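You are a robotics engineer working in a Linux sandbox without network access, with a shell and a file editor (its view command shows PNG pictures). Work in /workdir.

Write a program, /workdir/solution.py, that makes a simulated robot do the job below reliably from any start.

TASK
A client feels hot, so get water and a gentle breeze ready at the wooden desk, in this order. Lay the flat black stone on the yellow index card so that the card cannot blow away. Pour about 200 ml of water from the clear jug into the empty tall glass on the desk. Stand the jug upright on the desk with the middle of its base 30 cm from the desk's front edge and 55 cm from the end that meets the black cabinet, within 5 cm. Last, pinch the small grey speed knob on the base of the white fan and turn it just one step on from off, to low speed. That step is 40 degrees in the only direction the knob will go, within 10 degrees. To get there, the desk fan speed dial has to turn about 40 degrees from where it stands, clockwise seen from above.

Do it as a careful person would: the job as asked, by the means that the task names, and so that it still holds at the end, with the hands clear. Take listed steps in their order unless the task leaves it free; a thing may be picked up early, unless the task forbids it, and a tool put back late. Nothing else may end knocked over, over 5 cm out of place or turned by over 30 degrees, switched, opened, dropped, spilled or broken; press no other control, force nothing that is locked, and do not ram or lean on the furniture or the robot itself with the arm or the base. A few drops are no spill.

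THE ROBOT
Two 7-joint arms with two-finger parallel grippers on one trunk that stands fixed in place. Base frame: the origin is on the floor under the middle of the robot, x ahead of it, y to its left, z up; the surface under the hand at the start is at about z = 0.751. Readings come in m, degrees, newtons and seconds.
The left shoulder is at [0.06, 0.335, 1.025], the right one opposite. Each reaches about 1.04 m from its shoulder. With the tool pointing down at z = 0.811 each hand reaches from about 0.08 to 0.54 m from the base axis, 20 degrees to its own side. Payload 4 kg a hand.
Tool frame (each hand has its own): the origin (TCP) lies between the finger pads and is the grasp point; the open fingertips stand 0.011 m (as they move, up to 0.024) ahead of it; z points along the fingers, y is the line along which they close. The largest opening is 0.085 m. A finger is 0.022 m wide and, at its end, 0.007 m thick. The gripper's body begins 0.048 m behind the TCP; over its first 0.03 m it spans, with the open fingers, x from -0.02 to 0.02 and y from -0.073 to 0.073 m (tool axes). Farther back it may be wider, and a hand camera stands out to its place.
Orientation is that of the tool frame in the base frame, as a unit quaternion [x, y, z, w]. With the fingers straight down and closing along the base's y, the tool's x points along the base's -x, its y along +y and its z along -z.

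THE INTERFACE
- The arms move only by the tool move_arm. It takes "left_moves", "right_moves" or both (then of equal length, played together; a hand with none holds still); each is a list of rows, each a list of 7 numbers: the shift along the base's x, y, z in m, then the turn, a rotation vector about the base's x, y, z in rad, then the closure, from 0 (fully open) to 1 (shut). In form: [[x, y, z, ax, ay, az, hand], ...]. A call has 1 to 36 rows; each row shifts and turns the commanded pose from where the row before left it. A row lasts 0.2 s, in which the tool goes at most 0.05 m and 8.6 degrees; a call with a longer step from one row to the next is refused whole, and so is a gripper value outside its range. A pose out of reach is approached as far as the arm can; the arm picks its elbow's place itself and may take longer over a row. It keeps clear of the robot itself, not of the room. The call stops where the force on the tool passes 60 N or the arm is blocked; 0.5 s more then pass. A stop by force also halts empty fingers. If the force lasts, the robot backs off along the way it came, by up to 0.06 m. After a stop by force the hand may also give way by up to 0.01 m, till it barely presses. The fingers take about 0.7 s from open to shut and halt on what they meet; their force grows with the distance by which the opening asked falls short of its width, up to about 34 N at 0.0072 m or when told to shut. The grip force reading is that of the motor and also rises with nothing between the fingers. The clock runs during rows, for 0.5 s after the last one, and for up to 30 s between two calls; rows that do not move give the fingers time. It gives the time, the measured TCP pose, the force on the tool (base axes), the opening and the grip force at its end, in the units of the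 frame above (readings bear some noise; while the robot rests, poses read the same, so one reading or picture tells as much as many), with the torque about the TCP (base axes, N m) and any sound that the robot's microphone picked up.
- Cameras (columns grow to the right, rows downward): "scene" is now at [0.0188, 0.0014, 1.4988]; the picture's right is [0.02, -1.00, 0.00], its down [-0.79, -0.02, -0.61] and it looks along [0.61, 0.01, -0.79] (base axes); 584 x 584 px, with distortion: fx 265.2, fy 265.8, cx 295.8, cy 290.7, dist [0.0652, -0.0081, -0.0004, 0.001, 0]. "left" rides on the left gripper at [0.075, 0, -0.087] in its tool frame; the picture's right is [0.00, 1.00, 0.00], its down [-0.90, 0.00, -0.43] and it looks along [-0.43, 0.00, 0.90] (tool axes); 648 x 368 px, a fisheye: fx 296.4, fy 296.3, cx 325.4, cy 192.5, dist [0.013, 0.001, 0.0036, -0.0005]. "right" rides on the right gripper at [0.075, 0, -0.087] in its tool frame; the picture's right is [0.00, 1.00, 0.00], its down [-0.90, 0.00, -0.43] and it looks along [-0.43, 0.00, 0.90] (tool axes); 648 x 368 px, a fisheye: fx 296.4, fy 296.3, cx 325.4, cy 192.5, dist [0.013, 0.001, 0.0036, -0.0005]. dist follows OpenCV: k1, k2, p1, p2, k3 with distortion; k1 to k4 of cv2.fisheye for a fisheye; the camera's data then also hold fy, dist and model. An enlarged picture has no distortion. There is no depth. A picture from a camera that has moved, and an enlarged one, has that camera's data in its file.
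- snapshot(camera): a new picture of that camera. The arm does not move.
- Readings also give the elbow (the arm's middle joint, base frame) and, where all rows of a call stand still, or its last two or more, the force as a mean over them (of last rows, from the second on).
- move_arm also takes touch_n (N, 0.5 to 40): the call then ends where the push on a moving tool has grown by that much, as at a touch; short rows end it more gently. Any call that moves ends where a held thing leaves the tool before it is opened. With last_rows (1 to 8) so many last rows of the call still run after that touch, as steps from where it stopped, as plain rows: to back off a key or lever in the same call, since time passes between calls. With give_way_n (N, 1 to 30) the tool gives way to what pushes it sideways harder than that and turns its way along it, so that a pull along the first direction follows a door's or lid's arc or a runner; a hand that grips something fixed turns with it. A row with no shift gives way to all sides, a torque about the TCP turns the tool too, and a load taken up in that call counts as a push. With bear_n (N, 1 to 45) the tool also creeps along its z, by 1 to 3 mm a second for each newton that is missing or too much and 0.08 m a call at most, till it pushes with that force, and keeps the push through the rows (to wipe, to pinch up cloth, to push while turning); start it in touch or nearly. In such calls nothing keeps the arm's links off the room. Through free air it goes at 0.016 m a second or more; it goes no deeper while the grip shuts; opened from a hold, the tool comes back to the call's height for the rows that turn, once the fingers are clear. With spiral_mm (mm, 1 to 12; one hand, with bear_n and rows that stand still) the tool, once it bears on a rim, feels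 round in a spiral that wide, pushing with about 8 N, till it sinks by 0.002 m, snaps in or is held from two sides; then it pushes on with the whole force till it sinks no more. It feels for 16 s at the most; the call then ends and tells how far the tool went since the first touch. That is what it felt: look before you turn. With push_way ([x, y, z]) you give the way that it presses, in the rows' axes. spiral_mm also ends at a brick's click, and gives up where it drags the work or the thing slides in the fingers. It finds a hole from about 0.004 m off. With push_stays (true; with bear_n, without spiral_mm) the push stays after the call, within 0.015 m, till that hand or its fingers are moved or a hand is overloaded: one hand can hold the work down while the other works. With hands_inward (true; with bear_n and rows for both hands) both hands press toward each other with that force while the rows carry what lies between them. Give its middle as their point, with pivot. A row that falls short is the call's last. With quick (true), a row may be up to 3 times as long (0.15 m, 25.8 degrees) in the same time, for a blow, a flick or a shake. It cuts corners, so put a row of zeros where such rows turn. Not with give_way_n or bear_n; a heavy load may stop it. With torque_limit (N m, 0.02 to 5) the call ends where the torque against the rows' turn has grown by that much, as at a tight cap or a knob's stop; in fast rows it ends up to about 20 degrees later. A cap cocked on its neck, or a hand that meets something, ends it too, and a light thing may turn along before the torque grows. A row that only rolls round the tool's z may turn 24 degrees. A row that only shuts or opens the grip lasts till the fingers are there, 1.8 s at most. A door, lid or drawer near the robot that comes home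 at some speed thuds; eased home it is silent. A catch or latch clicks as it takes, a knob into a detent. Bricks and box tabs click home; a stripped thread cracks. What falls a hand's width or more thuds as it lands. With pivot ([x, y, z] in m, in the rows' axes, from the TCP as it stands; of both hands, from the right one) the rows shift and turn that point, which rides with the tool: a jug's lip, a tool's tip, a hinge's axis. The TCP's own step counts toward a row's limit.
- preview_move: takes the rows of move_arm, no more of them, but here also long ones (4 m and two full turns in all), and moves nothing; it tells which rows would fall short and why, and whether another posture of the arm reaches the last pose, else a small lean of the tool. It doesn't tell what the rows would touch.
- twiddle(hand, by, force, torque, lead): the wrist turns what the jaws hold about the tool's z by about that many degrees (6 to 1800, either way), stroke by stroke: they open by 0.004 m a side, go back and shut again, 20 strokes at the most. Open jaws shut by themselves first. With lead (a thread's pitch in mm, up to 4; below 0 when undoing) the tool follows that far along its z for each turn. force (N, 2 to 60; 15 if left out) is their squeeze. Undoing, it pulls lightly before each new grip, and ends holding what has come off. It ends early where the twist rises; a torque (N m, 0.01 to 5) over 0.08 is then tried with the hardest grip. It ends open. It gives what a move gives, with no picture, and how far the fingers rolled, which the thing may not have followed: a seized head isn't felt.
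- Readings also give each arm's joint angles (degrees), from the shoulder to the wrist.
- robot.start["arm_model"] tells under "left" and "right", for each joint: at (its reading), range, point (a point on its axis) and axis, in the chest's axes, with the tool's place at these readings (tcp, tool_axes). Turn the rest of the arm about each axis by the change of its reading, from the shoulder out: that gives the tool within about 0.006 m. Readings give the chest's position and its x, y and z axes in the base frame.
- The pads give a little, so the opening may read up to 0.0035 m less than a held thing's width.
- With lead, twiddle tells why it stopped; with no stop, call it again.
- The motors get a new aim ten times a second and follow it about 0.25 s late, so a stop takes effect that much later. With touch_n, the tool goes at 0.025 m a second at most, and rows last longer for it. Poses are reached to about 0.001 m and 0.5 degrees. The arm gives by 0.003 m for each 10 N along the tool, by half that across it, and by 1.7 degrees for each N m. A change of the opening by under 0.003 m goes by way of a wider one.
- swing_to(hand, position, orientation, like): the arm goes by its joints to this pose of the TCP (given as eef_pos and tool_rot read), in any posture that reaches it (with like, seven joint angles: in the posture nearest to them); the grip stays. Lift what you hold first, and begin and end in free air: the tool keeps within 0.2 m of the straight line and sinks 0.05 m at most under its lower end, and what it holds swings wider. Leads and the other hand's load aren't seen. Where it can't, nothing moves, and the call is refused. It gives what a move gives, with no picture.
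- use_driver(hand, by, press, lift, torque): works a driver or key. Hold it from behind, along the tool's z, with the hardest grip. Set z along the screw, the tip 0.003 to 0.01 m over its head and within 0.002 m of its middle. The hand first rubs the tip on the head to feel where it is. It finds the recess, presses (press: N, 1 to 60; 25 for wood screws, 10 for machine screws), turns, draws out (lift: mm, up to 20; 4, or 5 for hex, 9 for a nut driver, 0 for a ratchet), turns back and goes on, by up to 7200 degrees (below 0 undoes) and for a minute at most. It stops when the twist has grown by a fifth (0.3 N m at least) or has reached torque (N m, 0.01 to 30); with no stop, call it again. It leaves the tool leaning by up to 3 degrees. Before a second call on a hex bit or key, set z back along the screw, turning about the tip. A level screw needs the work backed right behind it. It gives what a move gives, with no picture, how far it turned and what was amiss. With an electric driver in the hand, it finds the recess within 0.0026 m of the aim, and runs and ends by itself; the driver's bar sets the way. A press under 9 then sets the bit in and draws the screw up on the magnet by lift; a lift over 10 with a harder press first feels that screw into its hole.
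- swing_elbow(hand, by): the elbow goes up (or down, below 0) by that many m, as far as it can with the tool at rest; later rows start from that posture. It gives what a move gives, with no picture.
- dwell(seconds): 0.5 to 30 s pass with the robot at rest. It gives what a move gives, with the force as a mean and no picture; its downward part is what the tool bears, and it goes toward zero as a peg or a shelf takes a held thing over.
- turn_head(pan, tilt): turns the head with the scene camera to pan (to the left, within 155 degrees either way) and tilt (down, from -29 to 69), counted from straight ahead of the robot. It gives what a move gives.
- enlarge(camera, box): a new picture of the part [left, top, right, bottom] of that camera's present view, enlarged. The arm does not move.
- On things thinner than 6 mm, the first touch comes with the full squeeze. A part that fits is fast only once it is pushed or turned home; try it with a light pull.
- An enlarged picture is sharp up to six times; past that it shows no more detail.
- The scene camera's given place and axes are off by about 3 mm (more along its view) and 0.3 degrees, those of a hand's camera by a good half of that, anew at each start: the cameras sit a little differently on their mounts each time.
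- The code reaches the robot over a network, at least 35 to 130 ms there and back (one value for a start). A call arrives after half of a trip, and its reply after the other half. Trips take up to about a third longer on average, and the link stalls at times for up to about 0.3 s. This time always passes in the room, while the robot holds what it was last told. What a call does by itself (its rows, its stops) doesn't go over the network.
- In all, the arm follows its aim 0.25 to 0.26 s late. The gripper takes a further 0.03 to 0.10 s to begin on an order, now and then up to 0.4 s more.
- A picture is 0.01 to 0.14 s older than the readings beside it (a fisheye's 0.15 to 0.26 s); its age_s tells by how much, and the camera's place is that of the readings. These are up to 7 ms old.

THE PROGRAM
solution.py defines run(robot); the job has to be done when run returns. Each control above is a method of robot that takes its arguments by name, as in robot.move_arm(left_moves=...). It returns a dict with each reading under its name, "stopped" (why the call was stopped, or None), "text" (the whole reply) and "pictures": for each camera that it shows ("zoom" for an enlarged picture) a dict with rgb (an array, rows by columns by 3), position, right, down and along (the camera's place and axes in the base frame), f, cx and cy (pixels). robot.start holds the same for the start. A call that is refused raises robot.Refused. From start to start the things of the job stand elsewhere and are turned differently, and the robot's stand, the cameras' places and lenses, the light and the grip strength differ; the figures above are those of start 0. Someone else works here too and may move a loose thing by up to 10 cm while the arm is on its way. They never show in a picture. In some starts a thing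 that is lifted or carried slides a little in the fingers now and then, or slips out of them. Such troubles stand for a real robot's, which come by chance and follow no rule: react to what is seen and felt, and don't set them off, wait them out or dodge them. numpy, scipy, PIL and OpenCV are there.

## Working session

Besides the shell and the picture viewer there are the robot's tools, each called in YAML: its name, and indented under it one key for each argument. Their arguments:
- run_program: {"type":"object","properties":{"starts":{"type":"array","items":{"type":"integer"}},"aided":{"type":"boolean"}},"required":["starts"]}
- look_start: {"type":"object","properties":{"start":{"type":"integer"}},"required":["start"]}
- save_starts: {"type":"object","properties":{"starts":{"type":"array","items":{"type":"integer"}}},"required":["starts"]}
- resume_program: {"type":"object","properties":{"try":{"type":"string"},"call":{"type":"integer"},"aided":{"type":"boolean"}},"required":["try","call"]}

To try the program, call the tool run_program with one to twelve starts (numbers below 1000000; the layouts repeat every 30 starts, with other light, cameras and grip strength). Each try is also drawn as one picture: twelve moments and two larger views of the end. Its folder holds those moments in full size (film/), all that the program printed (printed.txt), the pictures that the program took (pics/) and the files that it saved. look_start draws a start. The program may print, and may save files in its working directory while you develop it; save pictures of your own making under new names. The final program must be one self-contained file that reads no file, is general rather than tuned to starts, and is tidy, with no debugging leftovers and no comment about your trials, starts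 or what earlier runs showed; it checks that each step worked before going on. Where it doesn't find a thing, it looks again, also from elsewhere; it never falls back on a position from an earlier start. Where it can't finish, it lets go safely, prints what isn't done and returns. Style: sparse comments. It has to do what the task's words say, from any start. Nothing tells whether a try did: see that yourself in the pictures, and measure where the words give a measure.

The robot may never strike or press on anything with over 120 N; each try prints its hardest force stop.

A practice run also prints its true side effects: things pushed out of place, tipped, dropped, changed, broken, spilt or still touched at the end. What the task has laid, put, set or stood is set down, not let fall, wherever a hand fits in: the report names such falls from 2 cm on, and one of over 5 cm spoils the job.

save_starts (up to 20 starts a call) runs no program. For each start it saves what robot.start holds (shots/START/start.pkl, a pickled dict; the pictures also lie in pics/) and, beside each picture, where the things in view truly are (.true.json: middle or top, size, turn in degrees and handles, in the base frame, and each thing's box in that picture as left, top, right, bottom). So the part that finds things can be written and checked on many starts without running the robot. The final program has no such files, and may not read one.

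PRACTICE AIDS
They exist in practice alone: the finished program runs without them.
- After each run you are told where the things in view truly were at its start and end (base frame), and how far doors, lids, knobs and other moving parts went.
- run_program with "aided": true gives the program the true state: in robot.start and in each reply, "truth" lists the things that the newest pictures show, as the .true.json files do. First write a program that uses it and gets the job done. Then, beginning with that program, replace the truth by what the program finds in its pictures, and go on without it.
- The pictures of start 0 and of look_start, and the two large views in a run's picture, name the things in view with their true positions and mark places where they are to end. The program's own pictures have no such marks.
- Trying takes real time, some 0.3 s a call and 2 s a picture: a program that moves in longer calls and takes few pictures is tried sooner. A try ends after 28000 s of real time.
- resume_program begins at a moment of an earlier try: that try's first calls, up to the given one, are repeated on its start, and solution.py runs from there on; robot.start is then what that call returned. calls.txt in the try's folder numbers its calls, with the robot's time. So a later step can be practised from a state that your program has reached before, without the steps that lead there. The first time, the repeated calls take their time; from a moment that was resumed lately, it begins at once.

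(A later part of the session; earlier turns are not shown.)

```bash
cd /workdir; cat src/e_job.py
```

```text
# The job

WANTED_ML = 200
NEWTONS_PER_ML = 0.00981
ML_PER_DEGREE = 30
KNOB_STEP = 42.5  # just into the first speed
JUG_WEIGHT_AT = shift(-0.006, 0, 0.071)
JUG_HEADINGS = np.arange(-180, 180, 20)
LEEWAY = np.concatenate([np.zeros((1, 2))] + [ring(radius, 0)[::3, :2] for radius in (0.012, 0.023, 0.033)])
CARGO = {JUG: (JUG_BALLS, 15.0), STONE: (STONE_BALLS, 1.0)}


def grips(grip, hanging, jaws, price, height=0.045, rise=0.0, tip=0.0):
    """Tool poses in a thing's frame, and what the thing's weight makes of them once it hangs in the fingers.

    jaws: the opening to come in with, and the least and the most that the fingers may shut to.
    height: how high the thing is carried. rise: how far the hand comes down before it moves in.
    tip: how far the jug is leant forward as it is lifted, which eases its leverage on the fingers.
    """
    height, rise, tip = (np.broadcast_to(value, len(grip)) for value in (height, rise, tip))
    return dict(grip=grip, hanging=hanging, jaws=[jaws] * len(grip), price=price, height=height, rise=rise, tip=tip)


def stone_grips():
    """Across the stone, with the lowest part of the fingertips just over the desk and near the stone's middle."""
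    heading, lean = combinations([-15, 0, 15, 165, 180, 195], [-30, -15, 0, 15, 30])
    side = np.sign(lean)
    grip = turn('z', heading) @ shift(0.005 * side, 0, 0.003) @ aimed(0, 90 + lean) @ shift(-0.011 * side, 0, -0.019)
    return grips(grip, grip, (0.085, 0.048, 0.078), (lean / 30) ** 2 + abs(wrapped(heading, 180)) / 100, height=0.04)


def handle_grips():
    """From the side, with the spout to the right of the hand. The jug is carried low, or higher over other things."""
    pitch, height = combinations([20, 35], [0.045, 0.115])
    grip, hanging = (turn('z', 180) @ shift(0.1015, 0, 0.13) @ turn('y', lean) @ aimed(-90, pitch) for lean in (8, 21))
    price = 0.4 * (pitch > 20) + 0.4 * (height > 0.05)
    return grips(grip, hanging, (0.038, 0.011, 0.028), price, height, rise=0.1, tip=24)


def rim_grips():
    """Along the rim. The hold is firmest with the fingers steep, or pointing toward the handle."""
    site, side, pitch = combinations([-130, -105, -80, -55, 55, 80, 105, 130], [-90, 90], [45, 60, 80])
    rim = turn('z', site) @ shift(0.0485, 0, np.where(pitch < 50, 0.196, 0.19))
    grip, hanging = (rim @ turn('y', sag) @ aimed(side, pitch) for sag in (0, 3))
    return grips(grip, hanging, (0.036, 0.003, 0.018), 0.1 + 0.1 * (pitch < 50) + (site * side < 0) * (90 - pitch) / 100)


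def reaching(pose, way):
    """The tool's poses over a thing, before it and at it."""
    at = pose @ way.grip
    before = at @ shift(z=-0.1)
    return [shift(z=way.rise) @ before, before, at]


def lifting(way):
    """A jug too far off for the arm's strength is drawn nearer, with all the lift that the arm can give."""
    ease = shift(z=0.01 * (norm(spot(way.drag), axis=-1) > 0))
    eased = ease @ shift(z=0.01) @ way.origin @ way.grip
    tipped = way.origin @ shift(0.06) @ turn('y', way.tip) @ shift(-0.06)
    return [eased, way.drag @ ease @ eased, way.drag @ shift(z=way.height) @ tipped @ way.hanging]


def lowering(way):
    return [shift(z=height) @ way.target @ way.hanging for height in (way.height, 0)]


def pouring(glass, way, tilt, back=0.014, up=0.02):
    """The jug's pose with its lip so far back from the glass's middle and over its rim, or higher to keep its foot up."""
    height = np.maximum(0.158 + up, way.height + LIP[2, 3] * np.cos(np.radians(tilt)))
    return standing(*spot(glass), way.heading) @ shift(-back, 0, height) @ turn('y', tilt) @ inv(LIP)


def tilting(glass, way):
    """The tool's poses that bring the jug to the glass and tilt it, short of pouring."""
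    return [pouring(glass, way, 25, 0.06, 0.09) @ way.hanging, pouring(glass, way, 48, 0.03, 0.06) @ way.grip,
            pouring(glass, way, 57, 0.02, 0.04) @ way.grip]


def off_card(card, spots):
    """How far the spots lie outside the card, or inside it if below zero."""
    beyond = abs((spots - spot(card)) @ card[:2, :2]) - CARD_SIZE / 2
    return norm(np.maximum(beyond, 0), axis=-1) + np.minimum(beyond.max(-1), 0)


def all_round(spots, prices, headings):
    which, heading = combinations(np.arange(len(spots)), headings)
    return dict(target=standing(*spots[which].T, heading), price=prices[which])


def joined(*choices):
    return {name: np.concatenate([each[name] for each in choices]) for name in choices[0]}


class Job:
    """Each step looks first, returns True if its work is done, and otherwise makes one go at it."""

    def __init__(self, robot):
        self.left, self.right = Arm(robot, 'left'), Arm(robot, 'right')
        self.eyes = Eyes(robot)
        self.things = {}
        self.desk = self.goal = self.knob_off = None
        self.poured, self.nudged = 0.0, False
        self.failed = []  # grips and pouring headings that went wrong

    def clear(self):
        """Sets down whatever a hand still holds, and parks both."""
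        for arm in (self.left, self.right):
            if arm.closure == 1:
                if arm is self.left and arm.holds():
                    arm.go(shift(z=-0.2) @ arm.aim, 0.02, touch=max(4, arm.load))
                arm.let_go(max(arm.opening + 0.022, 0.036))
            arm.park()

    # Looking

    def views(self):
        for pan in (0, 25, -25):
            yield self.eyes.face(pan)
        for arm in (self.left, self.right):
            arm.go(shift(0.45, 0.2 * arm.outward, 1.2) @ aimed(-15 * arm.outward, 35))
            yield self.eyes.snapshot(arm.side)
            arm.park()

    def locate(self, thing):
        """Finds a thing anew: about its last place, then all over the desk, then from elsewhere."""
        self.eyes.face(0)
        pose = self.eyes.glance(thing, spot(self.things[thing]), 0.11) if thing in self.things else None
        if pose is None:
            found = (self.eyes.search(thing, view) for view in self.views())
            pose = next((each for each in found if each is not None), None)
            self.clear()
            self.eyes.face(0)
        if pose is None:
            raise Failed(f'the {thing.name} is nowhere to be seen')
        self.things[thing] = pose
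        return pose

    def stayed(self, thing, picture, within):
        """Takes the thing's pose from a new picture, and tells whether that is about where it was."""
        known = self.things[thing]
        seen = picture.find(thing, spot(known), 0.12, hidden=0.2)
        if seen is None:
            raise Failed(f'the {thing.name} is out of sight')
        turned = wrapped(heading_of(seen) - heading_of(known), thing.period or 360)
        if thing is JUG and abs(turned) > 10:  # the fingers hide its spout
            turned = 0
        self.things[thing] = standing(*spot(seen), heading_of(known) + turned)
        return norm(spot(seen) - spot(known)) < within

    def survey(self):
        loose = {thing: self.locate(thing) for thing in (JUG, GLASS, STONE, CARD)}
        self.desk = Desk(self.eyes.overview(), loose)
        self.goal = self.desk.at(0.3, 0.55)
        self.locate(FAN)
        return True

    # Planning

    def room(self, *without):
        """A function that tells how far points are from all things but these."""
        robot = [(-0.05, 0, 0.08, 0, 2)]
        bulk = np.concatenate([robot, cylinders({k: v for k, v in self.things.items() if k not in (CARD, *without)})])

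        def room(points):
            nearest = np.full(points.shape[:-1], 1.0) if self.desk in without else self.desk.room(points)
            for x, y, radius, bottom, top in bulk:
                beside = np.hypot(points[..., 0] - x, points[..., 1] - y) - radius
                over = np.maximum(points[..., 2] - top, bottom - points[..., 2] if bottom > DESK else -1)
                gap = np.hypot(np.maximum(beside, 0), np.maximum(over, 0)) + np.minimum(np.maximum(beside, over), 0)
                nearest = np.minimum(nearest, gap)
            return nearest
        return room

    def surcharges(self, choices):
        return np.array([0.5 * sum(np.array_equal(choice, failed) for failed in self.failed) for choice in choices])

    def plan_taking(self, thing, choices, origins, may_drag=False):
        """Ways to grip the thing at one of some poses, and to lift it."""
        ways = Ways(self.left, self.room(thing))
        ways.branch(origin=origins, which=np.arange(len(origins)))
        ways.branch(**dict(choices, price=choices['price'] + self.surcharges(choices['grip'])))
        each = ways.each
        ways.enter(reaching(each.origin, each)[0])
        ways.follow(lambda each: reaching(each.origin, each))
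        ways.branch(**(self.drags() if may_drag else dict(drag=[shift()])))
        ways.balls, weight = CARGO[thing]
        each.held, each.load = each.grip, each.load + weight / 4
        ways.follow(lambda each: lifting(each)[:2])
        each.held, each.load = each.hanging, 4 * each.load
        ways.go(lifting(each)[2])
        return ways

    def drags(self):
        """The shifts by which the jug may be drawn over the desk; those across the card are dear."""
        far = np.maximum(norm(spot(self.things[JUG]) - self.left.chain.points[1, :2]) - np.array([0.77, 0.73, 0.69, 0.64]), 0)
        length, heading = combinations(np.unique(far[far > 0]), np.radians([140, 160, 180, 200, 220]))
        slides = np.concatenate([np.zeros((1, 2)), (length * [np.cos(heading), np.sin(heading)]).T])
        gap = off_card(self.things[CARD], spot(self.things[JUG]) + np.linspace(0, slides, 8)).min(0)
        length = norm(slides, axis=1)
        return dict(drag=shift(*slides.T), price=(length > 0) * (0.2 + length + 20 * np.maximum(0.07 - gap, 0)))

    def plan_holding(self, thing, way):
        """Ways on from where the hand now holds the thing."""
        ways = Ways(self.left, self.room(thing), grip=way.grip, hanging=way.hanging, held=way.hanging,
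                    rise=way.rise, height=way.height, jaws=way.jaws)
        ways.balls, ways.each.load = CARGO[thing][0], ways.each.load + CARGO[thing][1]
        return ways

    def plan_putting(self, thing, ways, targets):
        ways.keep(max(20, 3000 // len(targets['price'])))
        ways.branch(**targets)
        ways.follow(lowering)
        ways.balls, ways.each.load = None, 0 * ways.each.load
        ways.follow(lambda each: reaching(each.target, each)[::-1])
        ways.go(self.left.overhead(ways.each.tool))
        return ways

    def plan_pouring(self, ways):
        """Pours in which the head camera can see the glass's rim and the jug's mouth."""
        glass, each, eye = self.things[GLASS], ways.each, self.eyes.head.eye
        headings = np.arange(-210, -95, 10)
        ways.branch(heading=headings, price=self.surcharges(headings))
        ways.go(tilting(glass, each)[0])
        ways.room, each.held = self.room(JUG, GLASS), each.grip
        ways.follow(lambda each: tilting(glass, each)[1:] + [pouring(glass, each, 66) @ each.grip])
        jug = pouring(glass, each, 66)
        mouth = place(jug @ shift(z=LIP[2, 3]))
        middles, radii = ways.body(each.joints)
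        with_jug = np.concatenate([middles, carried(jug, JUG_BALLS[:2, :3])], 1), np.append(radii, JUG_BALLS[:2, 3])
        for point, (middles, radii) in ((mouth, (middles, radii)), (centre_of(GLASS, spot(glass))[None], with_jug)):
            sight = (eye - point) / norm(eye - point, axis=1, keepdims=True)
            free = (norm(np.cross(middles - point[:, None], sight[:, None]), axis=2) - radii).min(1)
            each.price = each.price + np.clip(1 - free / 0.04, 0, 1.5) ** 2
        facing = (jug[:, :3, 2] * (eye - mouth)).sum(1) / norm(eye - mouth, axis=1)
        each.price = each.price + 0.5 * np.maximum(1 - facing / 0.4, 0) ** 2
        ways.go(pouring(glass, each, 76) @ each.grip)
        return ways

    def jug_room(self, spots):
        return self.room(JUG)(ring(0.06, DESK) + np.pad(spots, ((0, 0), (0, 1)))[:, None]).min(1)

    def free_targets(self):
        """Poses for the jug on the bare desk, away from its final place."""
        spots = self.desk.at(*combinations(np.arange(0.15, 0.55, 0.06), np.arange(0.49, 0.86, 0.06)))
        room = np.minimum(self.jug_room(spots), off_card(self.things[CARD], spots) - 0.05)
        prices = np.maximum(1 - room / 0.05, 0) ** 2 + 0.5 * norm(spots - self.desk.at(0.38, 0.55), axis=1)
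        usable = np.flatnonzero((room > 0.015) & (norm(spots - self.goal, axis=1) > 0.08))
        usable = usable[np.argsort(prices[usable])[:12]]
        return all_round(spots[usable], prices[usable], JUG_HEADINGS)

    def goal_targets(self):
        """Poses for the jug at its final place, as far off the card and the stone as that allows."""
        spots = self.goal + LEEWAY
        room = self.jug_room(spots)
        prices = (0.3 * (norm(LEEWAY, axis=1) / 0.033) ** 2 + np.maximum(1 - room / 0.02, 0) ** 2
                  + HOPELESS * (room < 0.002) + np.maximum(1 - off_card(self.things[CARD], spots) / 0.066, 0))
        best = np.argsort(prices)[:6]
        targets = all_round(spots[best], prices[best] - min(prices.min(), 2), JUG_HEADINGS)
        middle = spot(targets['target'] @ shift(-0.023))  # of the jug with its handle
        return dict(targets, price=targets['price'] + 30 * np.maximum(norm(middle - self.goal, axis=1) - 0.036, 0))

    def card_targets(self):
        """Poses for the stone on the card, leaving room for the jug."""
        offset, heading = combinations([-0.028, -0.014, 0, 0.014, 0.028], np.arange(0, 360, 20))
        stones = self.things[CARD] @ shift(offset) @ turn('z', heading)
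        gap = norm(carried(stones, STONE.points)[..., :2] - self.goal, axis=2).min(1)
        prices = 8 * abs(offset) + 25 * np.maximum(0.095 - gap, 0)
        return dict(target=stones, price=prices - prices.min())

    # Handling

    def hover(self, thing, way):
        """Brings the open hand over the thing, and centres it there by its own camera."""
        self.left.open(way.jaws[0])
        self.left.swing(way.entry, way.like)
        self.left.go(reaching(way.origin, way)[0])
        if not self.stayed(thing, self.eyes.snapshot('left'), 0.035):
            raise Failed(f'the {thing.name} has been moved')
        way.origin = self.things[thing]
        self.left.go(reaching(way.origin, way)[0])

    def take(self, thing, way):
        self.hover(thing, way)
        arm, (_, before, at) = self.left, reaching(way.origin, way)
        self.failed.append(way.grip)
        if way.rise:
            arm.feel_to(before)
        arm.feel_to(at)
        arm.pinch(*way.jaws[1:])
        for pose in lifting(way):
            arm.go(pose, 0.04)
        self.check_hold(thing, way)
        self.failed.pop()

    def check_hold(self, thing, way):
        self.left.pinch(*way.jaws[1:])
        if self.left.load < CARGO[thing][1] - self.poured * NEWTONS_PER_ML - 3:
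            raise Failed(f'the {thing.name} does not hang in the fingers')

    def regrip(self, way, grip, picture):
        """Corrects the grip now in effect by how the jug shows in a picture. Tells how far its foot was off, or None."""
        tool = self.left.aim
        seen = picture.find_held_jug(tool @ inv(grip), tool)
        if seen is None:
            return None
        slip = inv(seen) @ tool @ inv(grip)
        way.grip, way.hanging = slip @ way.grip, slip @ way.hanging
        return norm(place(slip))

    def looks_true(self, way):
        """Corrects a hold on the handle by sight, and tells whether it was about right."""
        mouth = place(self.left.aim @ inv(way.hanging) @ shift(z=LIP[2, 3]))
        return (self.regrip(way, way.hanging, self.eyes.close_up(mouth, 0.11)) or 0) < 0.012

    def feels_true(self, way):
        """Corrects a hold on the rim by where the weight acts. The jug may lean until it is down, or it would creep."""
        arm, planned = self.left, way.hanging
        expected = place(arm.pose @ inv(way.grip) @ JUG_WEIGHT_AT) - place(arm.pose)
        lever = np.array([arm.torque[1], -arm.torque[0]]) / arm.load
        felt = np.append(lever, -np.sqrt(max(expected @ expected - lever @ lever, 1e-4)))
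        swing = np.cross(expected / norm(expected), felt / norm(felt))
        jug = twisted(arm.pose, np.pad(swing, (3, 0))) @ inv(way.grip)
        height = carried(jug, ring(0.055, 0))[:, 2].min() - DESK
        way.grip, way.hanging = inv(jug) @ arm.pose, inv(shift(z=height) @ standing(*spot(jug), heading_of(jug))) @ arm.aim
        if height < way.height - 0.01:
            arm.go(shift(z=way.height - height) @ arm.aim, 0.04)
        return norm(place(way.hanging @ inv(planned))) < 0.012

    def carry(self, thing, way, targets):
        way = self.plan_putting(thing, self.plan_holding(thing, way), targets).best(f'set the {thing.name} down')
        self.left.go(lowering(way)[0], SLOW)
        self.check_hold(thing, way)
        return way

    def set_down(self, thing, way):
        arm, (over, landing) = self.left, lowering(way)
        arm.go(over, 0.05)
        if arm.go(shift(z=-0.03) @ landing, 0.018, touch=max(3, arm.load / 2)):
            raise Failed(f'the {thing.name} did not meet the desk')
        arm.go(shift(z=place(arm.aim)[2] - place(landing)[2]) @ way.target @ way.grip, 0.05)
        self.things[thing] = way.target
        arm.let_go(way.jaws[0])
        if way.rise:
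            arm.go(shift(z=way.rise) @ arm.aim, SLOW)

    def put_jug(self, way, targets, hangs_true):
        for _ in range(3):
            way = self.carry(JUG, way, targets)
            if hangs_true(way):
                break
        self.set_down(JUG, way)

    def move_jug(self, targets):
        ways = self.plan_taking(JUG, rim_grips(), [self.things[JUG]], may_drag=True)
        way = self.plan_putting(JUG, ways, targets).best('move the jug')
        self.take(JUG, way)
        self.feels_true(way)
        self.put_jug(way, targets, self.feels_true)

    def nudge_card(self):
        """Slides the card a little if it covers the jug's place. Tells whether it did."""
        card, arm = self.things[CARD], self.left
        slides = np.concatenate([np.zeros((1, 2)), ring(0.025, 0)[::2, :2], ring(0.04, 0)[::2, :2]])
        gaps = off_card(card, self.goal + LEEWAY - slides[:, None]).max(1)
        room = self.room()(carried(shift(*slides.T) @ card, CARD.points)).min(1)
        merit = np.minimum(gaps, 0.08) - 0.1 * norm(slides, axis=1) - (room < min(room[0], 0.015))
        if self.nudged or gaps[0] > 0.06 or merit.argmax() == 0:
            return False
        slide = slides[merit.argmax()]
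        heading, pitch = combinations(np.arange(0, 360, 30), [90, 75])
        ways = Ways(arm, self.room(), origin=card, rise=0.0, jaws=[0.002])
        ways.branch(grip=shift(z=0.002) @ aimed(heading, pitch) @ shift(z=-0.024), price=(90 - pitch) / 50)
        ways.enter(reaching(card, ways.each)[0])
        ways.follow(lambda each: reaching(card, each) + reaching(shift(*slide) @ card, each)[::-1])
        way = ways.best('slide the card')
        self.hover(CARD, way)
        for _ in range(3):  # the card follows the fingers only part of the way
            rest = spot(way.origin) + slide - spot(self.things[CARD])
            if not 0.008 < norm(rest) < 0.042:
                break
            arm.go(shift(z=0.015) @ self.things[CARD] @ way.grip, SLOW)
            if arm.go(shift(z=-0.025) @ arm.aim, 0.01, touch=2):
                raise Failed('the fingers did not meet the card')
            self.nudged = True
            arm.wipe(rest)
            arm.go(arm.aim @ shift(z=-0.08), SLOW)
            self.stayed(CARD, self.eyes.snapshot('left'), 0.04)
        return True

    # The steps

    def lay_stone(self):
        stone, card = self.locate(STONE), self.locate(CARD)
        if off_card(card, spot(stone)) < -0.018:
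            return True
        if self.nudge_card():
            return False
        ways = self.plan_taking(STONE, stone_grips(), [stone])
        way = self.plan_putting(STONE, ways, self.card_targets()).best('lay the stone on the card')
        self.take(STONE, way)
        for _ in range(3):
            way, card = self.carry(STONE, way, self.card_targets()), self.things[CARD]
            if self.stayed(CARD, self.eyes.snapshot('left'), 0.03):
                break
        way.target = shift(*(spot(self.things[CARD]) - spot(card))) @ way.target
        self.set_down(STONE, way)
        return False

    def pour(self):
        if self.poured > 0.9 * WANTED_ML:
            return True
        jug = self.locate(JUG)
        self.locate(GLASS)
        ways = self.plan_pouring(self.plan_taking(JUG, handle_grips(), [jug]))
        if ways.costs().min() > 0.7:
            targets = self.pouring_stands()
            if ways.costs().min() > targets['price'].min() + 0.5:
                self.move_jug(targets)
                return False
        way = ways.best('pour')
        self.take(JUG, way)
        try:
            self.fill(way)
        finally:
            if self.left.holds():
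                targets = self.free_targets()
                if self.poured > 0.9 * WANTED_ML:
                    targets = joined(self.goal_targets(), dict(targets, price=targets['price'] + 1.5))
                self.put_jug(way, targets, self.looks_true)
        return False

    def pouring_stands(self):
        """Poses for the jug, priced by how well the hand can take it there by the handle and pour."""
        targets = self.free_targets()
        ways = self.plan_pouring(self.plan_taking(JUG, handle_grips(), targets['target']))
        later = 5 + abs(wrapped(heading_of(targets['target']) + 130)) / 60
        np.minimum.at(later, ways.each.which, ways.costs())
        return dict(targets, price=targets['price'] + later)

    def fill(self, way):
        arm = self.left
        for _ in range(3):
            way.heading = self.plan_pouring(self.plan_holding(JUG, way)).best('pour').heading
            arm.go(tilting(self.things[GLASS], way)[0], SLOW)
            if self.stayed(GLASS, self.eyes.close_up(centre_of(GLASS, spot(self.things[GLASS])), 0.16), 0.015):
                break
        glass = self.things[GLASS]
        try:
            for pose in tilting(glass, way)[1:]:
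                arm.go(pose, 0.05)
            self.dose(way)
        finally:
            if arm.holds():
                for pose in tilting(glass, way)[::-1]:
                    arm.go(pose, 0.05)

    def watch_spout(self, way):
        """Corrects the grip and tells whether the jug showed. The glass has to be where it was."""
        picture = self.eyes.close_up(place(self.left.aim @ inv(way.grip) @ LIP) + (0, 0, 0.02), 0.13)
        if not self.stayed(GLASS, picture, 0.012):
            raise Failed('the glass has been moved')
        return self.regrip(way, way.grip, picture) is not None

    def dose(self, way):
        """Tilts the jug step by step until it has lost the weight of the water wanted."""
        arm = self.left

        def tilt_by(degrees, up=0.02):
            tilt = tilt_of(arm.aim @ inv(way.grip)) + degrees
            if tilt > 88:
                raise Failed('no more water comes out of the jug')
            arm.go(pouring(self.things[GLASS], way, tilt, up=up) @ way.grip, 0.04)

        if not self.watch_spout(way):
            self.failed.append(way.heading)
            raise Failed("the jug's spout is out of sight")
        full = arm.weigh(20) + self.poured * NEWTONS_PER_ML
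        step = 2.5
        for _ in range(3):
            while self.poured < 0.95 * WANTED_ML:
                tilt_by(step)
                before, self.poured = self.poured, (full - arm.weigh(4)) / NEWTONS_PER_ML
                still_to_come = 0.5 * max(self.poured - before, 0)
                step = np.clip(0.5 * (WANTED_ML - self.poured - still_to_come) / ML_PER_DEGREE, 0.1, 2.5)
                if self.poured < 0.8 * WANTED_ML:
                    self.watch_spout(way)
            tilt_by(-8, up=0.03)
            self.poured = (full - arm.weigh(10)) / NEWTONS_PER_ML
            if self.poured > 0.92 * WANTED_ML:
                break
            step = 8 + 0.5 * (WANTED_ML - self.poured) / ML_PER_DEGREE
        print(f'Poured about {self.poured:.0f} ml.')

    def stand_jug(self):
        if norm(spot(self.locate(JUG)) - self.goal) < 0.041:
            return True
        self.locate(GLASS)
        self.move_jug(self.goal_targets())
        return False

    def set_fan(self):
        arm, near = self.right, spot(self.locate(FAN)) - 0.07 * self.desk.inward
        picture = self.eyes.close_up(centre_of(KNOB, near), 0.075)
        knob = picture.find(KNOB, near, 0.045)
        mark = None if knob is None else picture.find(MARK, spot(knob), 0.022)
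        if mark is None:
            raise Failed("the fan's knob is not to be seen")
        if self.knob_off is None:
            self.knob_off = heading_of(mark)
        missing = KNOB_STEP - wrapped(self.knob_off - heading_of(mark), 180)
        if abs(missing) < 5:
            return True

        def route(knob, way):
            start, end = (standing(*spot(knob), way.heading + share * missing) for share in (0.5, -0.5))
            return reaching(start, way)[1:] + reaching(end, way)[:0:-1]

        ways = Ways(arm, self.room(self.desk, FAN), rise=0.0)
        heading, pitch = combinations([0, 6, -6], [34, 37])
        ways.branch(heading=heading, grip=shift(0.002, 0, 0.039) @ aimed(0, pitch) @ shift(0.011, 0, -0.022),
                    price=abs(heading) / 30 + (pitch - 34) / 20)
        ways.enter(route(knob, ways.each)[0])
        ways.follow(lambda each: [shift(z=0.1) @ route(knob, each)[0] @ shift(z=-0.04)] + route(knob, each))
        way = ways.best("reach the fan's knob")
        arm.open(0.047)
        arm.swing(way.entry, way.like)
        arm.go(shift(z=0.1) @ route(knob, way)[0] @ shift(z=-0.04))
        arm.go(route(knob, way)[0])
        knob = self.eyes.glance(KNOB, spot(knob), 0.03, self.eyes.snapshot('right'))
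        if knob is None:
            raise Failed("the fan's knob is out of sight")
        before, at, turned, after = route(knob, way)
        arm.go(before)
        arm.feel_to(at)
        arm.pinch(0.024, 0.036)
        arm.go(turned, 0.06)
        arm.open(0.047)
        arm.go(after, SLOW)
        arm.go(shift(z=0.1) @ after @ shift(z=-0.04))
        return False

    def finish(self, step):
        """Repeats a step until it finds its work done. The hands end clear either way."""
        for _ in range(12):
            try:
                self.clear()
                if step():
                    return True
            except (Failed, self.left.robot.Refused) as trouble:
                print(f'Trouble: {trouble}.')
        with suppress(Failed):
            self.clear()
        return False


def run(robot):
    job = Job(robot)
    steps = [(job.survey, 'looking over the desk'), (job.lay_stone, 'laying the stone on the card'),
             (job.pour, 'pouring the water'), (job.stand_jug, 'standing the jug in its place'),
             (job.set_fan, 'setting the fan to low')]
    for index, (step, _) in enumerate(steps):
        if not job.finish(step):
            print('Not done:', '; '.join(name for _, name in steps[index:]))
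            return
    print('All done.')
```

```bash
cd /workdir; cat src/d_arm.py
```

```text
# Moving

SLOW = 0.07


class Chain:
    """An arm's kinematics, for many postures at once."""

    def __init__(self, start, side):
        model = start['arm_model'][side]
        chest = shift(*start['chest position'])
        chest[:3, :3] = np.transpose(start['chest axes'])
        self.zero = np.radians(model['at'])
        self.low, self.high = np.radians(model['range']).T
        self.points = carried(chest, np.array(model['point']))
        axes = np.array(model['axis']) @ chest[:3, :3].T
        self.axes = axes / norm(axes, axis=1, keepdims=True)
        self.screws = np.zeros((7, 4, 4))
        self.screws[:, :3, :3] = np.cross(np.eye(3), self.axes[:, None])
        self.screws[:, :3, 3] = np.cross(self.points, self.axes)
        self.tool = chest @ shift(*model['tcp'])
        self.tool[:3, :3] = Rotation.from_matrix(chest[:3, :3] @ np.transpose(model['tool_axes'])).as_matrix()

    def forward(self, joints):
        """The tool's pose, and each joint's point and axis."""
        pose, points, axes = shift(np.zeros(len(joints))), [], []
        for angle, screw, point, axis in zip((joints - self.zero).T[..., None, None], self.screws, self.points, self.axes):
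            points.append(pose[:, :3, :3] @ point + place(pose))
            axes.append(pose[:, :3, :3] @ axis)
            pose = pose @ (np.eye(4) + np.sin(angle) * screw + (1 - np.cos(angle)) * (screw @ screw))
        return pose @ self.tool, np.stack(points, 1), np.stack(axes, 1)

    def toward(self, joints, target, rounds):
        """Follows the target with the least motion of the joints, as the robot does."""
        for _ in range(rounds):
            tool, points, axes = self.forward(joints)
            effects = np.concatenate([np.cross(axes, place(tool)[:, None] - points), axes], -1)
            square = np.swapaxes(effects, 1, 2) @ effects + 1e-4 * np.eye(6)
            change = (effects @ np.linalg.solve(square, twist(tool, target)[..., None]))[..., 0]
            change /= np.maximum(1, abs(change).max(1, keepdims=True) / 0.3)
            joints = np.clip(joints + change, self.low, self.high)
        return joints


class Arm:
    WIDEST = 0.085

    def __init__(self, robot, side):
        self.robot, self.side = robot, side
        self.chain = Chain(robot.start, side)
        self.outward = np.sign(self.chain.points[1, 1])
        self.rest = shift(0.3, 0.49 * self.outward, 1.21) @ aimed(0, 90)
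        self.closure = 0.0
        self.read(robot.start)
        self.aim = self.pose

    def read(self, reply):
        self.pose = shift(*reply[f'{self.side}_eef_pos'])
        self.pose[:3, :3] = Rotation.from_quat(reply[f'{self.side}_tool_rot']).as_matrix()
        self.joints = np.radians(reply[f'{self.side}_joint angles'])
        self.opening = reply[f'{self.side}_opening']
        self.force = np.array(reply.get(f'{self.side}_mean force', reply[f'{self.side}_ft_force']))
        self.load, self.torque = -self.force[2], reply[f'{self.side}_ft_torque']
        if reply['stopped']:
            self.aim = self.pose
        return reply['stopped']

    def play(self, steps, **options):
        rows = [[*map(float, step), float(self.closure)] for step in steps]
        return self.read(self.robot.move_arm(**{f'{self.side}_moves': rows}, **options))

    def go(self, pose, speed=0.15, touch=None):
        """Moves straight to a pose, easing in and out. With touch (N) it returns False if it met something."""
        by = twist(self.aim, pose)
        count = int(max(norm(by[:3]), norm(by[3:]) / 3) / (0.2 * speed)) + 2
        time = np.linspace(0, 1, count + 1)
        steps = np.outer(np.diff(3 * time ** 2 - 2 * time ** 3), by)
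        for first in range(0, count, 36):
            stop = self.play(steps[first:first + 36], **({'touch_n': touch} if touch else {}))
            if stop and not touch:
                raise Failed(f'the {self.side} arm was stopped: {stop}')
            if stop:
                return False
        self.aim = pose
        return True

    def feel_to(self, pose):
        """Moves slowly to a pose, and backs off if something is in the way."""
        start = self.aim
        self.go(pose, 0.04, touch=4)
        if norm(place(self.pose) - place(pose)) > 0.008:
            self.go(start, 0.05)
            raise Failed(f'the {self.side} hand met something on its way')

    def wipe(self, by):
        """Slides the fingertips sideways, pressing lightly on what they touch, and lifts them off."""
        self.play([np.array([*by, 0, 0, 0, 0]) / 10] * 10, bear_n=5)
        self.play([(0, 0, 0.003, 0, 0, 0)] * 8)
        self.aim = self.pose

    def give_way(self, per_newton):
        """Follows the force on the hand in small steps until none is left."""
        step = np.zeros(3)
        for _ in range(15):
            self.aim = shift(*step) @ self.aim
            self.play([np.pad(step, (0, 3))] + [np.zeros(6)] * 3)
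            if norm(self.force) < 1.5:
                return
            step = self.force * min(per_newton, 0.004 / norm(self.force))

    def swing(self, pose, like):
        try:
            self.read(self.robot.swing_to(hand=self.side, position=place(pose).tolist(), like=np.degrees(like).tolist(),
                                          orientation=Rotation.from_matrix(pose[:3, :3]).as_quat().tolist()))
            self.aim = self.pose
        except self.robot.Refused:
            self.go(pose)

    def open(self, width):
        self.closure = 1 - min(width, self.WIDEST) / self.WIDEST
        self.play([np.zeros(6)])

    def pinch(self, thinnest, thickest):
        self.open(0)
        if not thinnest < self.opening < thickest:
            raise Failed(f'the {self.side} fingers shut to {self.opening * 1000:.0f} mm')

    def holds(self):
        if self.closure == 1:
            self.open(0)
        return self.closure == 1 and self.opening > 0.003

    def let_go(self, width):
        """Takes the load off the fingers, opens them and draws them back, yielding wherever they catch."""
        self.give_way(0.0004)
        self.open(width)
        for length in (0.01, 0.02, 0.03, 0.04):
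            self.give_way(0.003)
            self.go(self.aim @ shift(z=-length), 0.05)

    def weigh(self, seconds):
        self.read(self.robot.dwell(seconds=seconds))
        return self.load

    def overhead(self, pose):
        """The pose raised above the loose things and drawn in, where the arm is free to swing."""
        raised = shift(z=np.maximum(0, 1.08 - place(pose)[..., 2])) @ pose
        wrist = place(raised @ shift(z=-0.31)) - self.chain.points[1]
        far = norm(wrist[..., :2], axis=-1)
        excess = np.maximum(far - np.sqrt(np.maximum(0.62 ** 2 - wrist[..., 2] ** 2, 0.1)), place(pose)[..., 0] - 0.62)
        return shift(*(-np.maximum(excess, 0) / far * wrist[..., :2].T)) @ raised

    def park(self):
        if norm(place(self.aim) - place(self.rest)) > 0.02:
            self.go(self.overhead(self.aim))
            self.swing(self.rest, np.radians([0, 0, 0, 80, 0, 100, 0]))


# Balls (x, y, z, radius) that fill the hand with its camera, and the jug.
HAND = np.array([(0, 0, -0.11, 0.042), (0, 0, -0.2, 0.048), (0, 0, -0.31, 0.055)]
                + [(x, side * y, z, radius) for side in (-1, 1) for x, y, z, radius in
                   ((0, 0.036, -0.015, 0.012), (0, 0.05, -0.06, 0.024), (0.07, 0.02, -0.095, 0.022),
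                    (0.05, 0.025, -0.175, 0.028))])
JUG_BALLS = np.array([(0, 0, 0.065, 0.06), (0, 0, 0.16, 0.054), (0.055, 0, 0.2, 0.01), (-0.085, 0, 0.11, 0.03)]
                     + [(*point, 0) for point in ring(0.06, 0)[::6]])
STONE_BALLS = np.array([(*point, 0) for point in ring(0.037, 0, 0.76)[::8]])
HOPELESS = 10
POSTURES = np.radians([(0, 30, 0, 90, 0, 50, 0), (-30, 45, -40, 95, 0, 40, 35), (-55, 65, -78, 100, 0, 30, 70)])


class Ways:
    """Many ways that an arm might go, tried side by side. A way is dearer the nearer it comes to a limit or a thing.

    each holds an array for every choice made so far, with an entry for each way.
    """

    def __init__(self, arm, room, **chosen):
        self.arm, self.room, self.balls = arm, room, None
        first = dict(chosen, joints=arm.joints, tool=arm.aim, load=0.0, price=0.0, strain=np.zeros(8))
        self.each = SimpleNamespace(**{name: np.array([value]) for name, value in first.items()})

    def costs(self):
        return self.each.price + (self.each.strain ** 2).sum(1) + HOPELESS * (self.each.strain.max(1) >= 1)

    def pick(self, index):
        vars(self.each).update({name: values[index] for name, values in vars(self.each).items()})

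    def keep(self, count=None):
        order = np.argsort(self.costs())[:count]
        self.pick(order[:max(1, (self.costs()[order] < HOPELESS).sum())])

    def branch(self, price=0.0, **choices):
        """Goes on from every way with every one of the choices."""
        count = len(next(iter(choices.values())))
        old, new = combinations(np.arange(len(self.each.price)), np.arange(count))
        self.pick(old)
        vars(self.each).update({name: np.asarray(values)[new] for name, values in choices.items()})
        self.each.price = self.each.price + np.broadcast_to(price, count)[new]

    def best(self, purpose):
        self.keep(1)
        if self.costs()[0] >= HOPELESS:
            raise Failed(f'the arm has no way to {purpose}')
        return SimpleNamespace(**{name: values[0] for name, values in vars(self.each).items()})

    def body(self, joints):
        """Balls that fill the arm from the elbow on, as middles and radii."""
        tool, points, _ = self.arm.chain.forward(joints)
        forearm = np.linspace(points[:, 3], points[:, 5], 4, endpoint=False, axis=1)
        return np.concatenate([carried(tool, HAND[:, :3]), forearm], 1), np.concatenate([HAND[:, 3], [0.055] * 4])

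    def arrive(self, joints, target=None, haste=0.0, sideways=True):
        """Notes how much of each margin the postures use up: nothing at 0, all of it at 1."""
        chain, each = self.arm.chain, self.each
        tool, points, axes = chain.forward(joints)
        miss = 0 if target is None else norm(twist(tool, target) * (1, 1, 1, 0.2, 0.2, 0.2), axis=1)
        slack = np.minimum(joints - chain.low, chain.high - joints).min(1)
        shoulder, elbow, wrist = points[:, 1], points[:, 3], points[:, 5]
        moment = 19.4 * (elbow + wrist - 2 * shoulder) + (10.4 + each.load[:, None]) * (place(tool) - shoulder)
        torque = abs(np.cross(axes[:, 1], moment)[:, 2])
        middles, radii = self.body(joints)
        arm_room = (np.minimum(self.room(middles), middles[..., 2] - DESK + 0.025) - radii).min(1)
        held_room = 1
        if self.balls is not None:
            held_room = (self.room(carried(tool @ inv(each.held), self.balls[:, :3])) - self.balls[:, 3]).min(1)
        strain = [miss / 0.004 - 0.25, 1 - slack / 0.25, haste / 6 - 0.5, abs(joints[:, 5]) / 4,
                  (1.0 - elbow[:, 2]) / 0.1, (torque - 30) / 5, 1 - arm_room / 0.045, (1 - held_room / 0.03) * sideways]
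        each.strain = np.maximum(each.strain, np.stack(np.broadcast_arrays(*strain), 1))

    def enter(self, pose):
        """Swings the arm by its joints to over the poses, in several postures."""
        each = self.each
        each.tool = each.entry = self.arm.overhead(pose)
        self.branch(like=POSTURES)
        each.like = self.arm.chain.toward(each.like, each.entry, 25)
        for share in np.arange(1, 8) / 8:
            self.arrive(each.joints + share * (each.like - each.joints))
        each.joints = each.like
        self.arrive(each.joints, each.entry)
        self.keep()

    def go(self, target):
        each = self.each
        by = twist(each.tool, target)
        length = 4 * norm(by[:, :3], axis=1) + norm(by[:, 3:], axis=1)
        count = int(length.max() / 0.16) + 1
        for share in np.arange(1, count + 1) / count:
            pose = twisted(each.tool, share * by)
            joints = self.arm.chain.toward(each.joints, pose, 3)
            haste = abs(joints - each.joints).max(1) / (length / count + 0.02)
            self.arrive(joints, pose, haste, norm(by[:, :2], axis=1) > 0.02)
            each.price = each.price + 0.02 * norm(joints - each.joints, axis=1)
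            each.joints = joints
        each.tool = target
        self.keep()

    def follow(self, route):
        """Goes through the poses that route(each) lists."""
        for index in range(len(route(self.each))):
            self.go(route(self.each)[index])
```

```bash
cd /workdir; cat src/a_base.py src/b_vision.py
```

```text
"""Weights the card with the stone, pours a glass of water, stands the jug in its place and sets the fan to low."""
from contextlib import suppress
from dataclasses import dataclass
from types import SimpleNamespace

import cv2
import numpy as np
from numpy.linalg import inv, norm
from scipy import ndimage, stats
from scipy.spatial.transform import Rotation

DESK = 0.751
RNG = np.random.default_rng(0)


class Failed(Exception):
    """A step could not be done."""


# Poses are 4 x 4 matrices, or stacks of them. Angles are in degrees.

def shift(x=0.0, y=0.0, z=0.0):
    offset = np.stack(np.broadcast_arrays(x, y, z), -1)
    pose = np.tile(np.eye(4), offset.shape[:-1] + (1, 1))
    pose[..., :3, 3] = offset
    return pose


def turn(axis, degrees):
    i, j = {'x': (1, 2), 'y': (2, 0), 'z': (0, 1)}[axis]
    angle = np.radians(degrees)
    pose = shift(np.zeros_like(angle))
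    pose[..., i, i] = pose[..., j, j] = np.cos(angle)
    pose[..., j, i], pose[..., i, j] = np.sin(angle), -np.sin(angle)
    return pose


def standing(x, y, heading=0.0):
    return shift(x, y, DESK) @ turn('z', heading)


def aimed(heading, pitch):
    """The tool pointing along heading and down by pitch, its camera on top."""
    return turn('z', heading) @ turn('y', pitch + 90) @ turn('z', 180)


def place(pose):
    return pose[..., :3, 3]


def spot(pose):
    return pose[..., :2, 3]


def heading_of(pose):
    return np.degrees(np.arctan2(pose[..., 1, 0], pose[..., 0, 0]))


def tilt_of(pose):
    return np.degrees(np.arccos(min(pose[2, 2], 1)))


def wrapped(degrees, period=360):
    return (degrees + period / 2) % period - period / 2


def carried(pose, points):
    return points @ np.swapaxes(pose[..., :3, :3], -1, -2) + place(pose)[..., None, :]


def twist(start, end):
    """The shift and the rotation vector that lead from one pose to another."""
    spin = Rotation.from_matrix(end[..., :3, :3] @ np.swapaxes(start[..., :3, :3], -1, -2)).as_rotvec()
    return np.concatenate([place(end) - place(start), spin], -1)


def twisted(pose, by):
    moved = np.array(np.broadcast_to(pose, by.shape[:-1] + (4, 4)))
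    moved[..., :3, :3] = Rotation.from_rotvec(by[..., 3:]).as_matrix() @ moved[..., :3, :3]
    moved[..., :3, 3] += by[..., :3]
    return moved


def combinations(*choices):
    return [grid.ravel() for grid in np.meshgrid(*choices, indexing='ij')]


# Seeing

@dataclass(eq=False)
class Thing:
    """A thing's outline (a dark line, or an edge with the lower shade inside) and its bulk as upright cylinders."""
    name: str
    points: np.ndarray
    shade: tuple
    contrast: float
    width: float
    enough: float
    line: bool = False
    period: float = 360
    farthest: float = 1.1
    bulk: tuple = ()  # x, y, radius, bottom, top


AROUND = np.linspace(-np.pi, np.pi, 48, endpoint=False)


def ring(radius, height, squash=1.0):
    return np.stack(np.broadcast_arrays(radius * np.cos(AROUND), squash * radius * np.sin(AROUND), height), -1)


def oblong(length, width, height):
    corners = np.array([(-1, -1), (1, -1), (1, 1), (-1, 1), (-1, -1)]) * (length / 2, width / 2)
    sides = np.concatenate([np.linspace(a, b, 10)[1:-1] for a, b in zip(corners, corners[1:])])
    return np.column_stack([sides, np.full(len(sides), height)])


GREY = np.array([0.3, 0.5, 0.2])
DARK = np.log(50)
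CARD_SIZE = np.array([0.127, 0.076])
JUG = Thing('jug', ring(0.0488 + 0.0131 * np.exp(-(AROUND / 0.346) ** 2), 0.209), GREY, 0.35, 0.003, 0.42, line=True,
            bulk=((0, 0, 0.062, 0, 0.21), (-0.085, 0, 0.028, 0.04, 0.19)))
GLASS = Thing('glass', ring(0.0332, 0.157), GREY, 0.35, 0.003, 0.42, line=True, period=0,
              bulk=((0, 0, 0.036, 0, 0.158),))
STONE = Thing('stone', ring(0.0375, 0.011, 0.755), (2, 0, -1), 0.9, 0.006, 0.62, period=180, farthest=0.82,
              bulk=((-0.009, 0, 0.029, 0, 0.032), (0.009, 0, 0.029, 0, 0.032)))
CARD = Thing('card', oblong(*CARD_SIZE, 0.002), (-0.5, -0.5, 1), 0.8, 0.005, 0.4, period=180,
             bulk=((-0.03, 0, 0.048, 0, 0.002), (0.03, 0, 0.048, 0, 0.002)))
FAN = Thing('fan', ring(0.108, 0.006), (1, 0, -1), 0.25, 0.006, 0.5, period=0,
            bulk=tuple((-0.02, y, 0.06, 0.12, 0.41) for y in (-0.085, 0, 0.085)))
KNOB = Thing('knob', ring(0.0152, np.where(np.cos(AROUND) < 0, 0.036, 0.05)), GREY, 0.4, 0.002, 0.45, period=0)
MARK = Thing('mark', oblong(0.0075, 0.0022, 0.061), -GREY, 0.4, 0.0006, 0.45, period=180)
LIP = shift(0.062, 0, 0.209)


def cylinders(things):
    """The bulk of things at their poses, in the base frame."""
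    return np.array([(*spot(pose @ shift(x, y)), radius, DESK + bottom, DESK + top)
                     for thing, pose in things.items() for x, y, radius, bottom, top in thing.bulk])


class Picture:
    def __init__(self, data, camera):
        self.data, self.camera = data, camera
        self.eye = np.array(data['position'], float)
        self.axes = np.array([data['right'], data['down'], data['along']], np.float32)
        self.light = np.log(data['rgb'].astype(np.float32) + 6)

    def project(self, points):
        data = self.data
        x, y, z = np.moveaxis((points - self.eye).astype(np.float32) @ self.axes.T, -1, 0)
        k = [float(value) for value in data.get('dist', ())]
        if data.get('model') == 'fisheye':
            radius = np.hypot(x, y) + 1e-9
            angle = np.arctan2(radius, z)
            scale = angle * np.polyval(k[::-1] + [1], angle ** 2) / radius
        else:
            scale = 1 / np.maximum(z, 1e-3)
            if k:
                scale *= np.polyval([k[4], k[1], k[0], 1], np.minimum((x * x + y * y) * scale ** 2, 4))
        pixels = [data['f'] * x * scale + data['cx'], data.get('fy', data['f']) * y * scale + data['cy']]
        return np.stack(pixels, -1).astype(np.float32)

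    def pixels_across(self, length, near):
        return length * self.data['f'] / max(0.1, norm(near - self.eye))

    def scorer(self, thing, near):
        """A function that tells, from 0 to 1, how much of the thing's outline shows at each of some poses."""
        reach = max(1.3, self.pixels_across(thing.width, near))
        image = cv2.GaussianBlur(self.light @ np.float32(thing.shade), (0, 0), 0.35 * reach)

        def score(poses):
            pixels = self.project(carried(poses, thing.points))
            along = np.roll(pixels, -1, 1) - np.roll(pixels, 1, 1)
            out = along[..., ::-1] * np.float32([-reach, reach]) / (np.hypot(along[..., :1], along[..., 1:]) + 1e-6)
            inner, outer = sample(image, pixels - out), sample(image, pixels + out)
            contrast = outer - inner
            if thing.line:  # against the dark a rim shows bright, or not at all
                middle, beside = sample(image, pixels), np.maximum(inner, outer)
                contrast = np.maximum(np.minimum(inner, outer) - middle,
                                      (beside < DARK) * np.maximum(middle - beside, 0.05))
            return np.tanh(np.fmax(contrast, 0) / thing.contrast).mean(1)
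        return score

    def matches(self, thing, near, reach, count=1):
        """The thing's likeliest poses on the desk within reach of a spot, as (score, pose)."""
        score = self.scorer(thing, centre_of(thing, near))
        pitch = thing.width * (0.8 if thing.line else 1.2)
        x, y = (np.arange(low, high, pitch) for low, high in zip(near - reach, near + reach))
        grid = np.column_stack(combinations(x, y, np.arange(0, 180, 15) if thing.period == 180 else [0]))
        scores = np.concatenate([score(standing(*part.T)) for part in np.array_split(grid, len(grid) // 5000 + 1)])
        found = []
        for _ in range(count):
            seed = grid[scores.argmax()]
            scores[norm(grid[:, :2] - seed[:2], axis=1) < 0.04] = 0
            step = np.array([pitch, pitch, 10 if thing.period else 0])
            trials = seed + RNG.uniform(-1, 1, (3000, 3)) * (1.5 * pitch, 1.5 * pitch, thing.period / 2)
            best, top = climb(lambda values: score(standing(*values.T)), trials, step / 2)
            found.append((top, standing(*best)))
        return sorted(found, key=lambda each: -each[0])

    def find(self, thing, near, reach, hidden=0.0):
        """The thing's pose, or None. So large a share of its outline may be hidden."""
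        score, pose = self.matches(thing, near, reach, 2 if reach > 0.05 else 1)[0]
        return pose if score > thing.enough * (1 - hidden) else None

    def find_held_jug(self, expected, tool):
        """The jug's pose in the fingers, where it may have swung a lot and slid a little, or None."""
        mouth = expected @ shift(z=LIP[2, 3])
        score = self.scorer(JUG, place(mouth))
        spread = np.array([0.008, 0.008, 0.008, 0.11, 0.11, 0.11])
        trials = spread * RNG.normal(size=(20000, 6))
        trials[:, :3] += np.cross(trials[:, 3:], place(mouth) - place(tool))

        def fit(changes):
            moves = twisted(mouth, changes) @ inv(mouth)
            slide = norm(place(moves @ tool) - place(tool), axis=1)
            return score(moves @ expected) - (slide / 0.045) ** 2 - (norm(changes[:, 3:], axis=1) / 0.9) ** 2

        best, top = climb(fit, trials, spread / 3, 20)
        return twisted(mouth, best) @ inv(mouth) @ expected if top > 0.3 else None


def sample(image, pixels):
    return cv2.remap(image, pixels, None, cv2.INTER_LINEAR, borderValue=(np.nan,) * 4)


def centre_of(thing, near):
    return np.array([*near, DESK + thing.points[:, 2].mean()])


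def climb(score, trials, step, rounds=14):
    """The best of the trials, bettered by ever smaller random steps, and its score."""
    for _ in range(rounds):
        best = trials[np.argsort(-score(trials))[:20]]
        trials = np.concatenate([best, np.repeat(best, 15, 0) + step * RNG.normal(size=(300, len(step)))])
        step = step * 0.02 ** (1 / rounds)
    scores = score(trials)
    return trials[scores.argmax()], scores.max()


class Eyes:
    def __init__(self, robot):
        self.robot, self.pan, self.head = robot, None, None

    def face(self, pan):
        if pan != self.pan:
            self.robot.turn_head(pan=pan, tilt=52)
            self.pan, self.head = pan, self.snapshot('scene')
        return self.head

    def snapshot(self, camera):
        return Picture(self.robot.snapshot(camera=camera)['pictures'][camera], camera)

    def enlarged(self, view, middle, half):
        size = np.array(view.light.shape[1::-1])
        half = np.clip(half, 20, size.min() / 2)
        middle = np.clip(middle, half, size - half)
        box = [int(edge) for edge in (*(middle - half), *(middle + half))]
        return Picture(self.robot.enlarge(camera=view.camera, box=box)['pictures']['zoom'], view.camera)

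    def overview(self):
        data = self.head.data
        return self.enlarged(self.head, (data['cx'], data['cy']), 0.78 * data['f'])

    def close_up(self, point, radius, view=None):
        view = view or self.head
        return self.enlarged(view, view.project(point), view.pixels_across(radius, point))

    def glance(self, thing, near, reach, view=None):
        radius = reach + norm(thing.points[:, :2], axis=1).max() + 0.02
        return self.close_up(centre_of(thing, near), radius, view).find(thing, near, reach)

    def search(self, thing, view):
        """Looks all over the desk, and then closely at the likeliest places."""
        picture = self.overview() if view is self.head else view
        middle, reach = np.array([(0.16 + thing.farthest) / 2, 0]), np.array([(thing.farthest - 0.16) / 2, 0.52])
        for _, guess in picture.matches(thing, middle, reach, 5):
            pose = self.glance(thing, spot(guess), 0.04, view)
            if pose is not None:
                return pose
        return None
```

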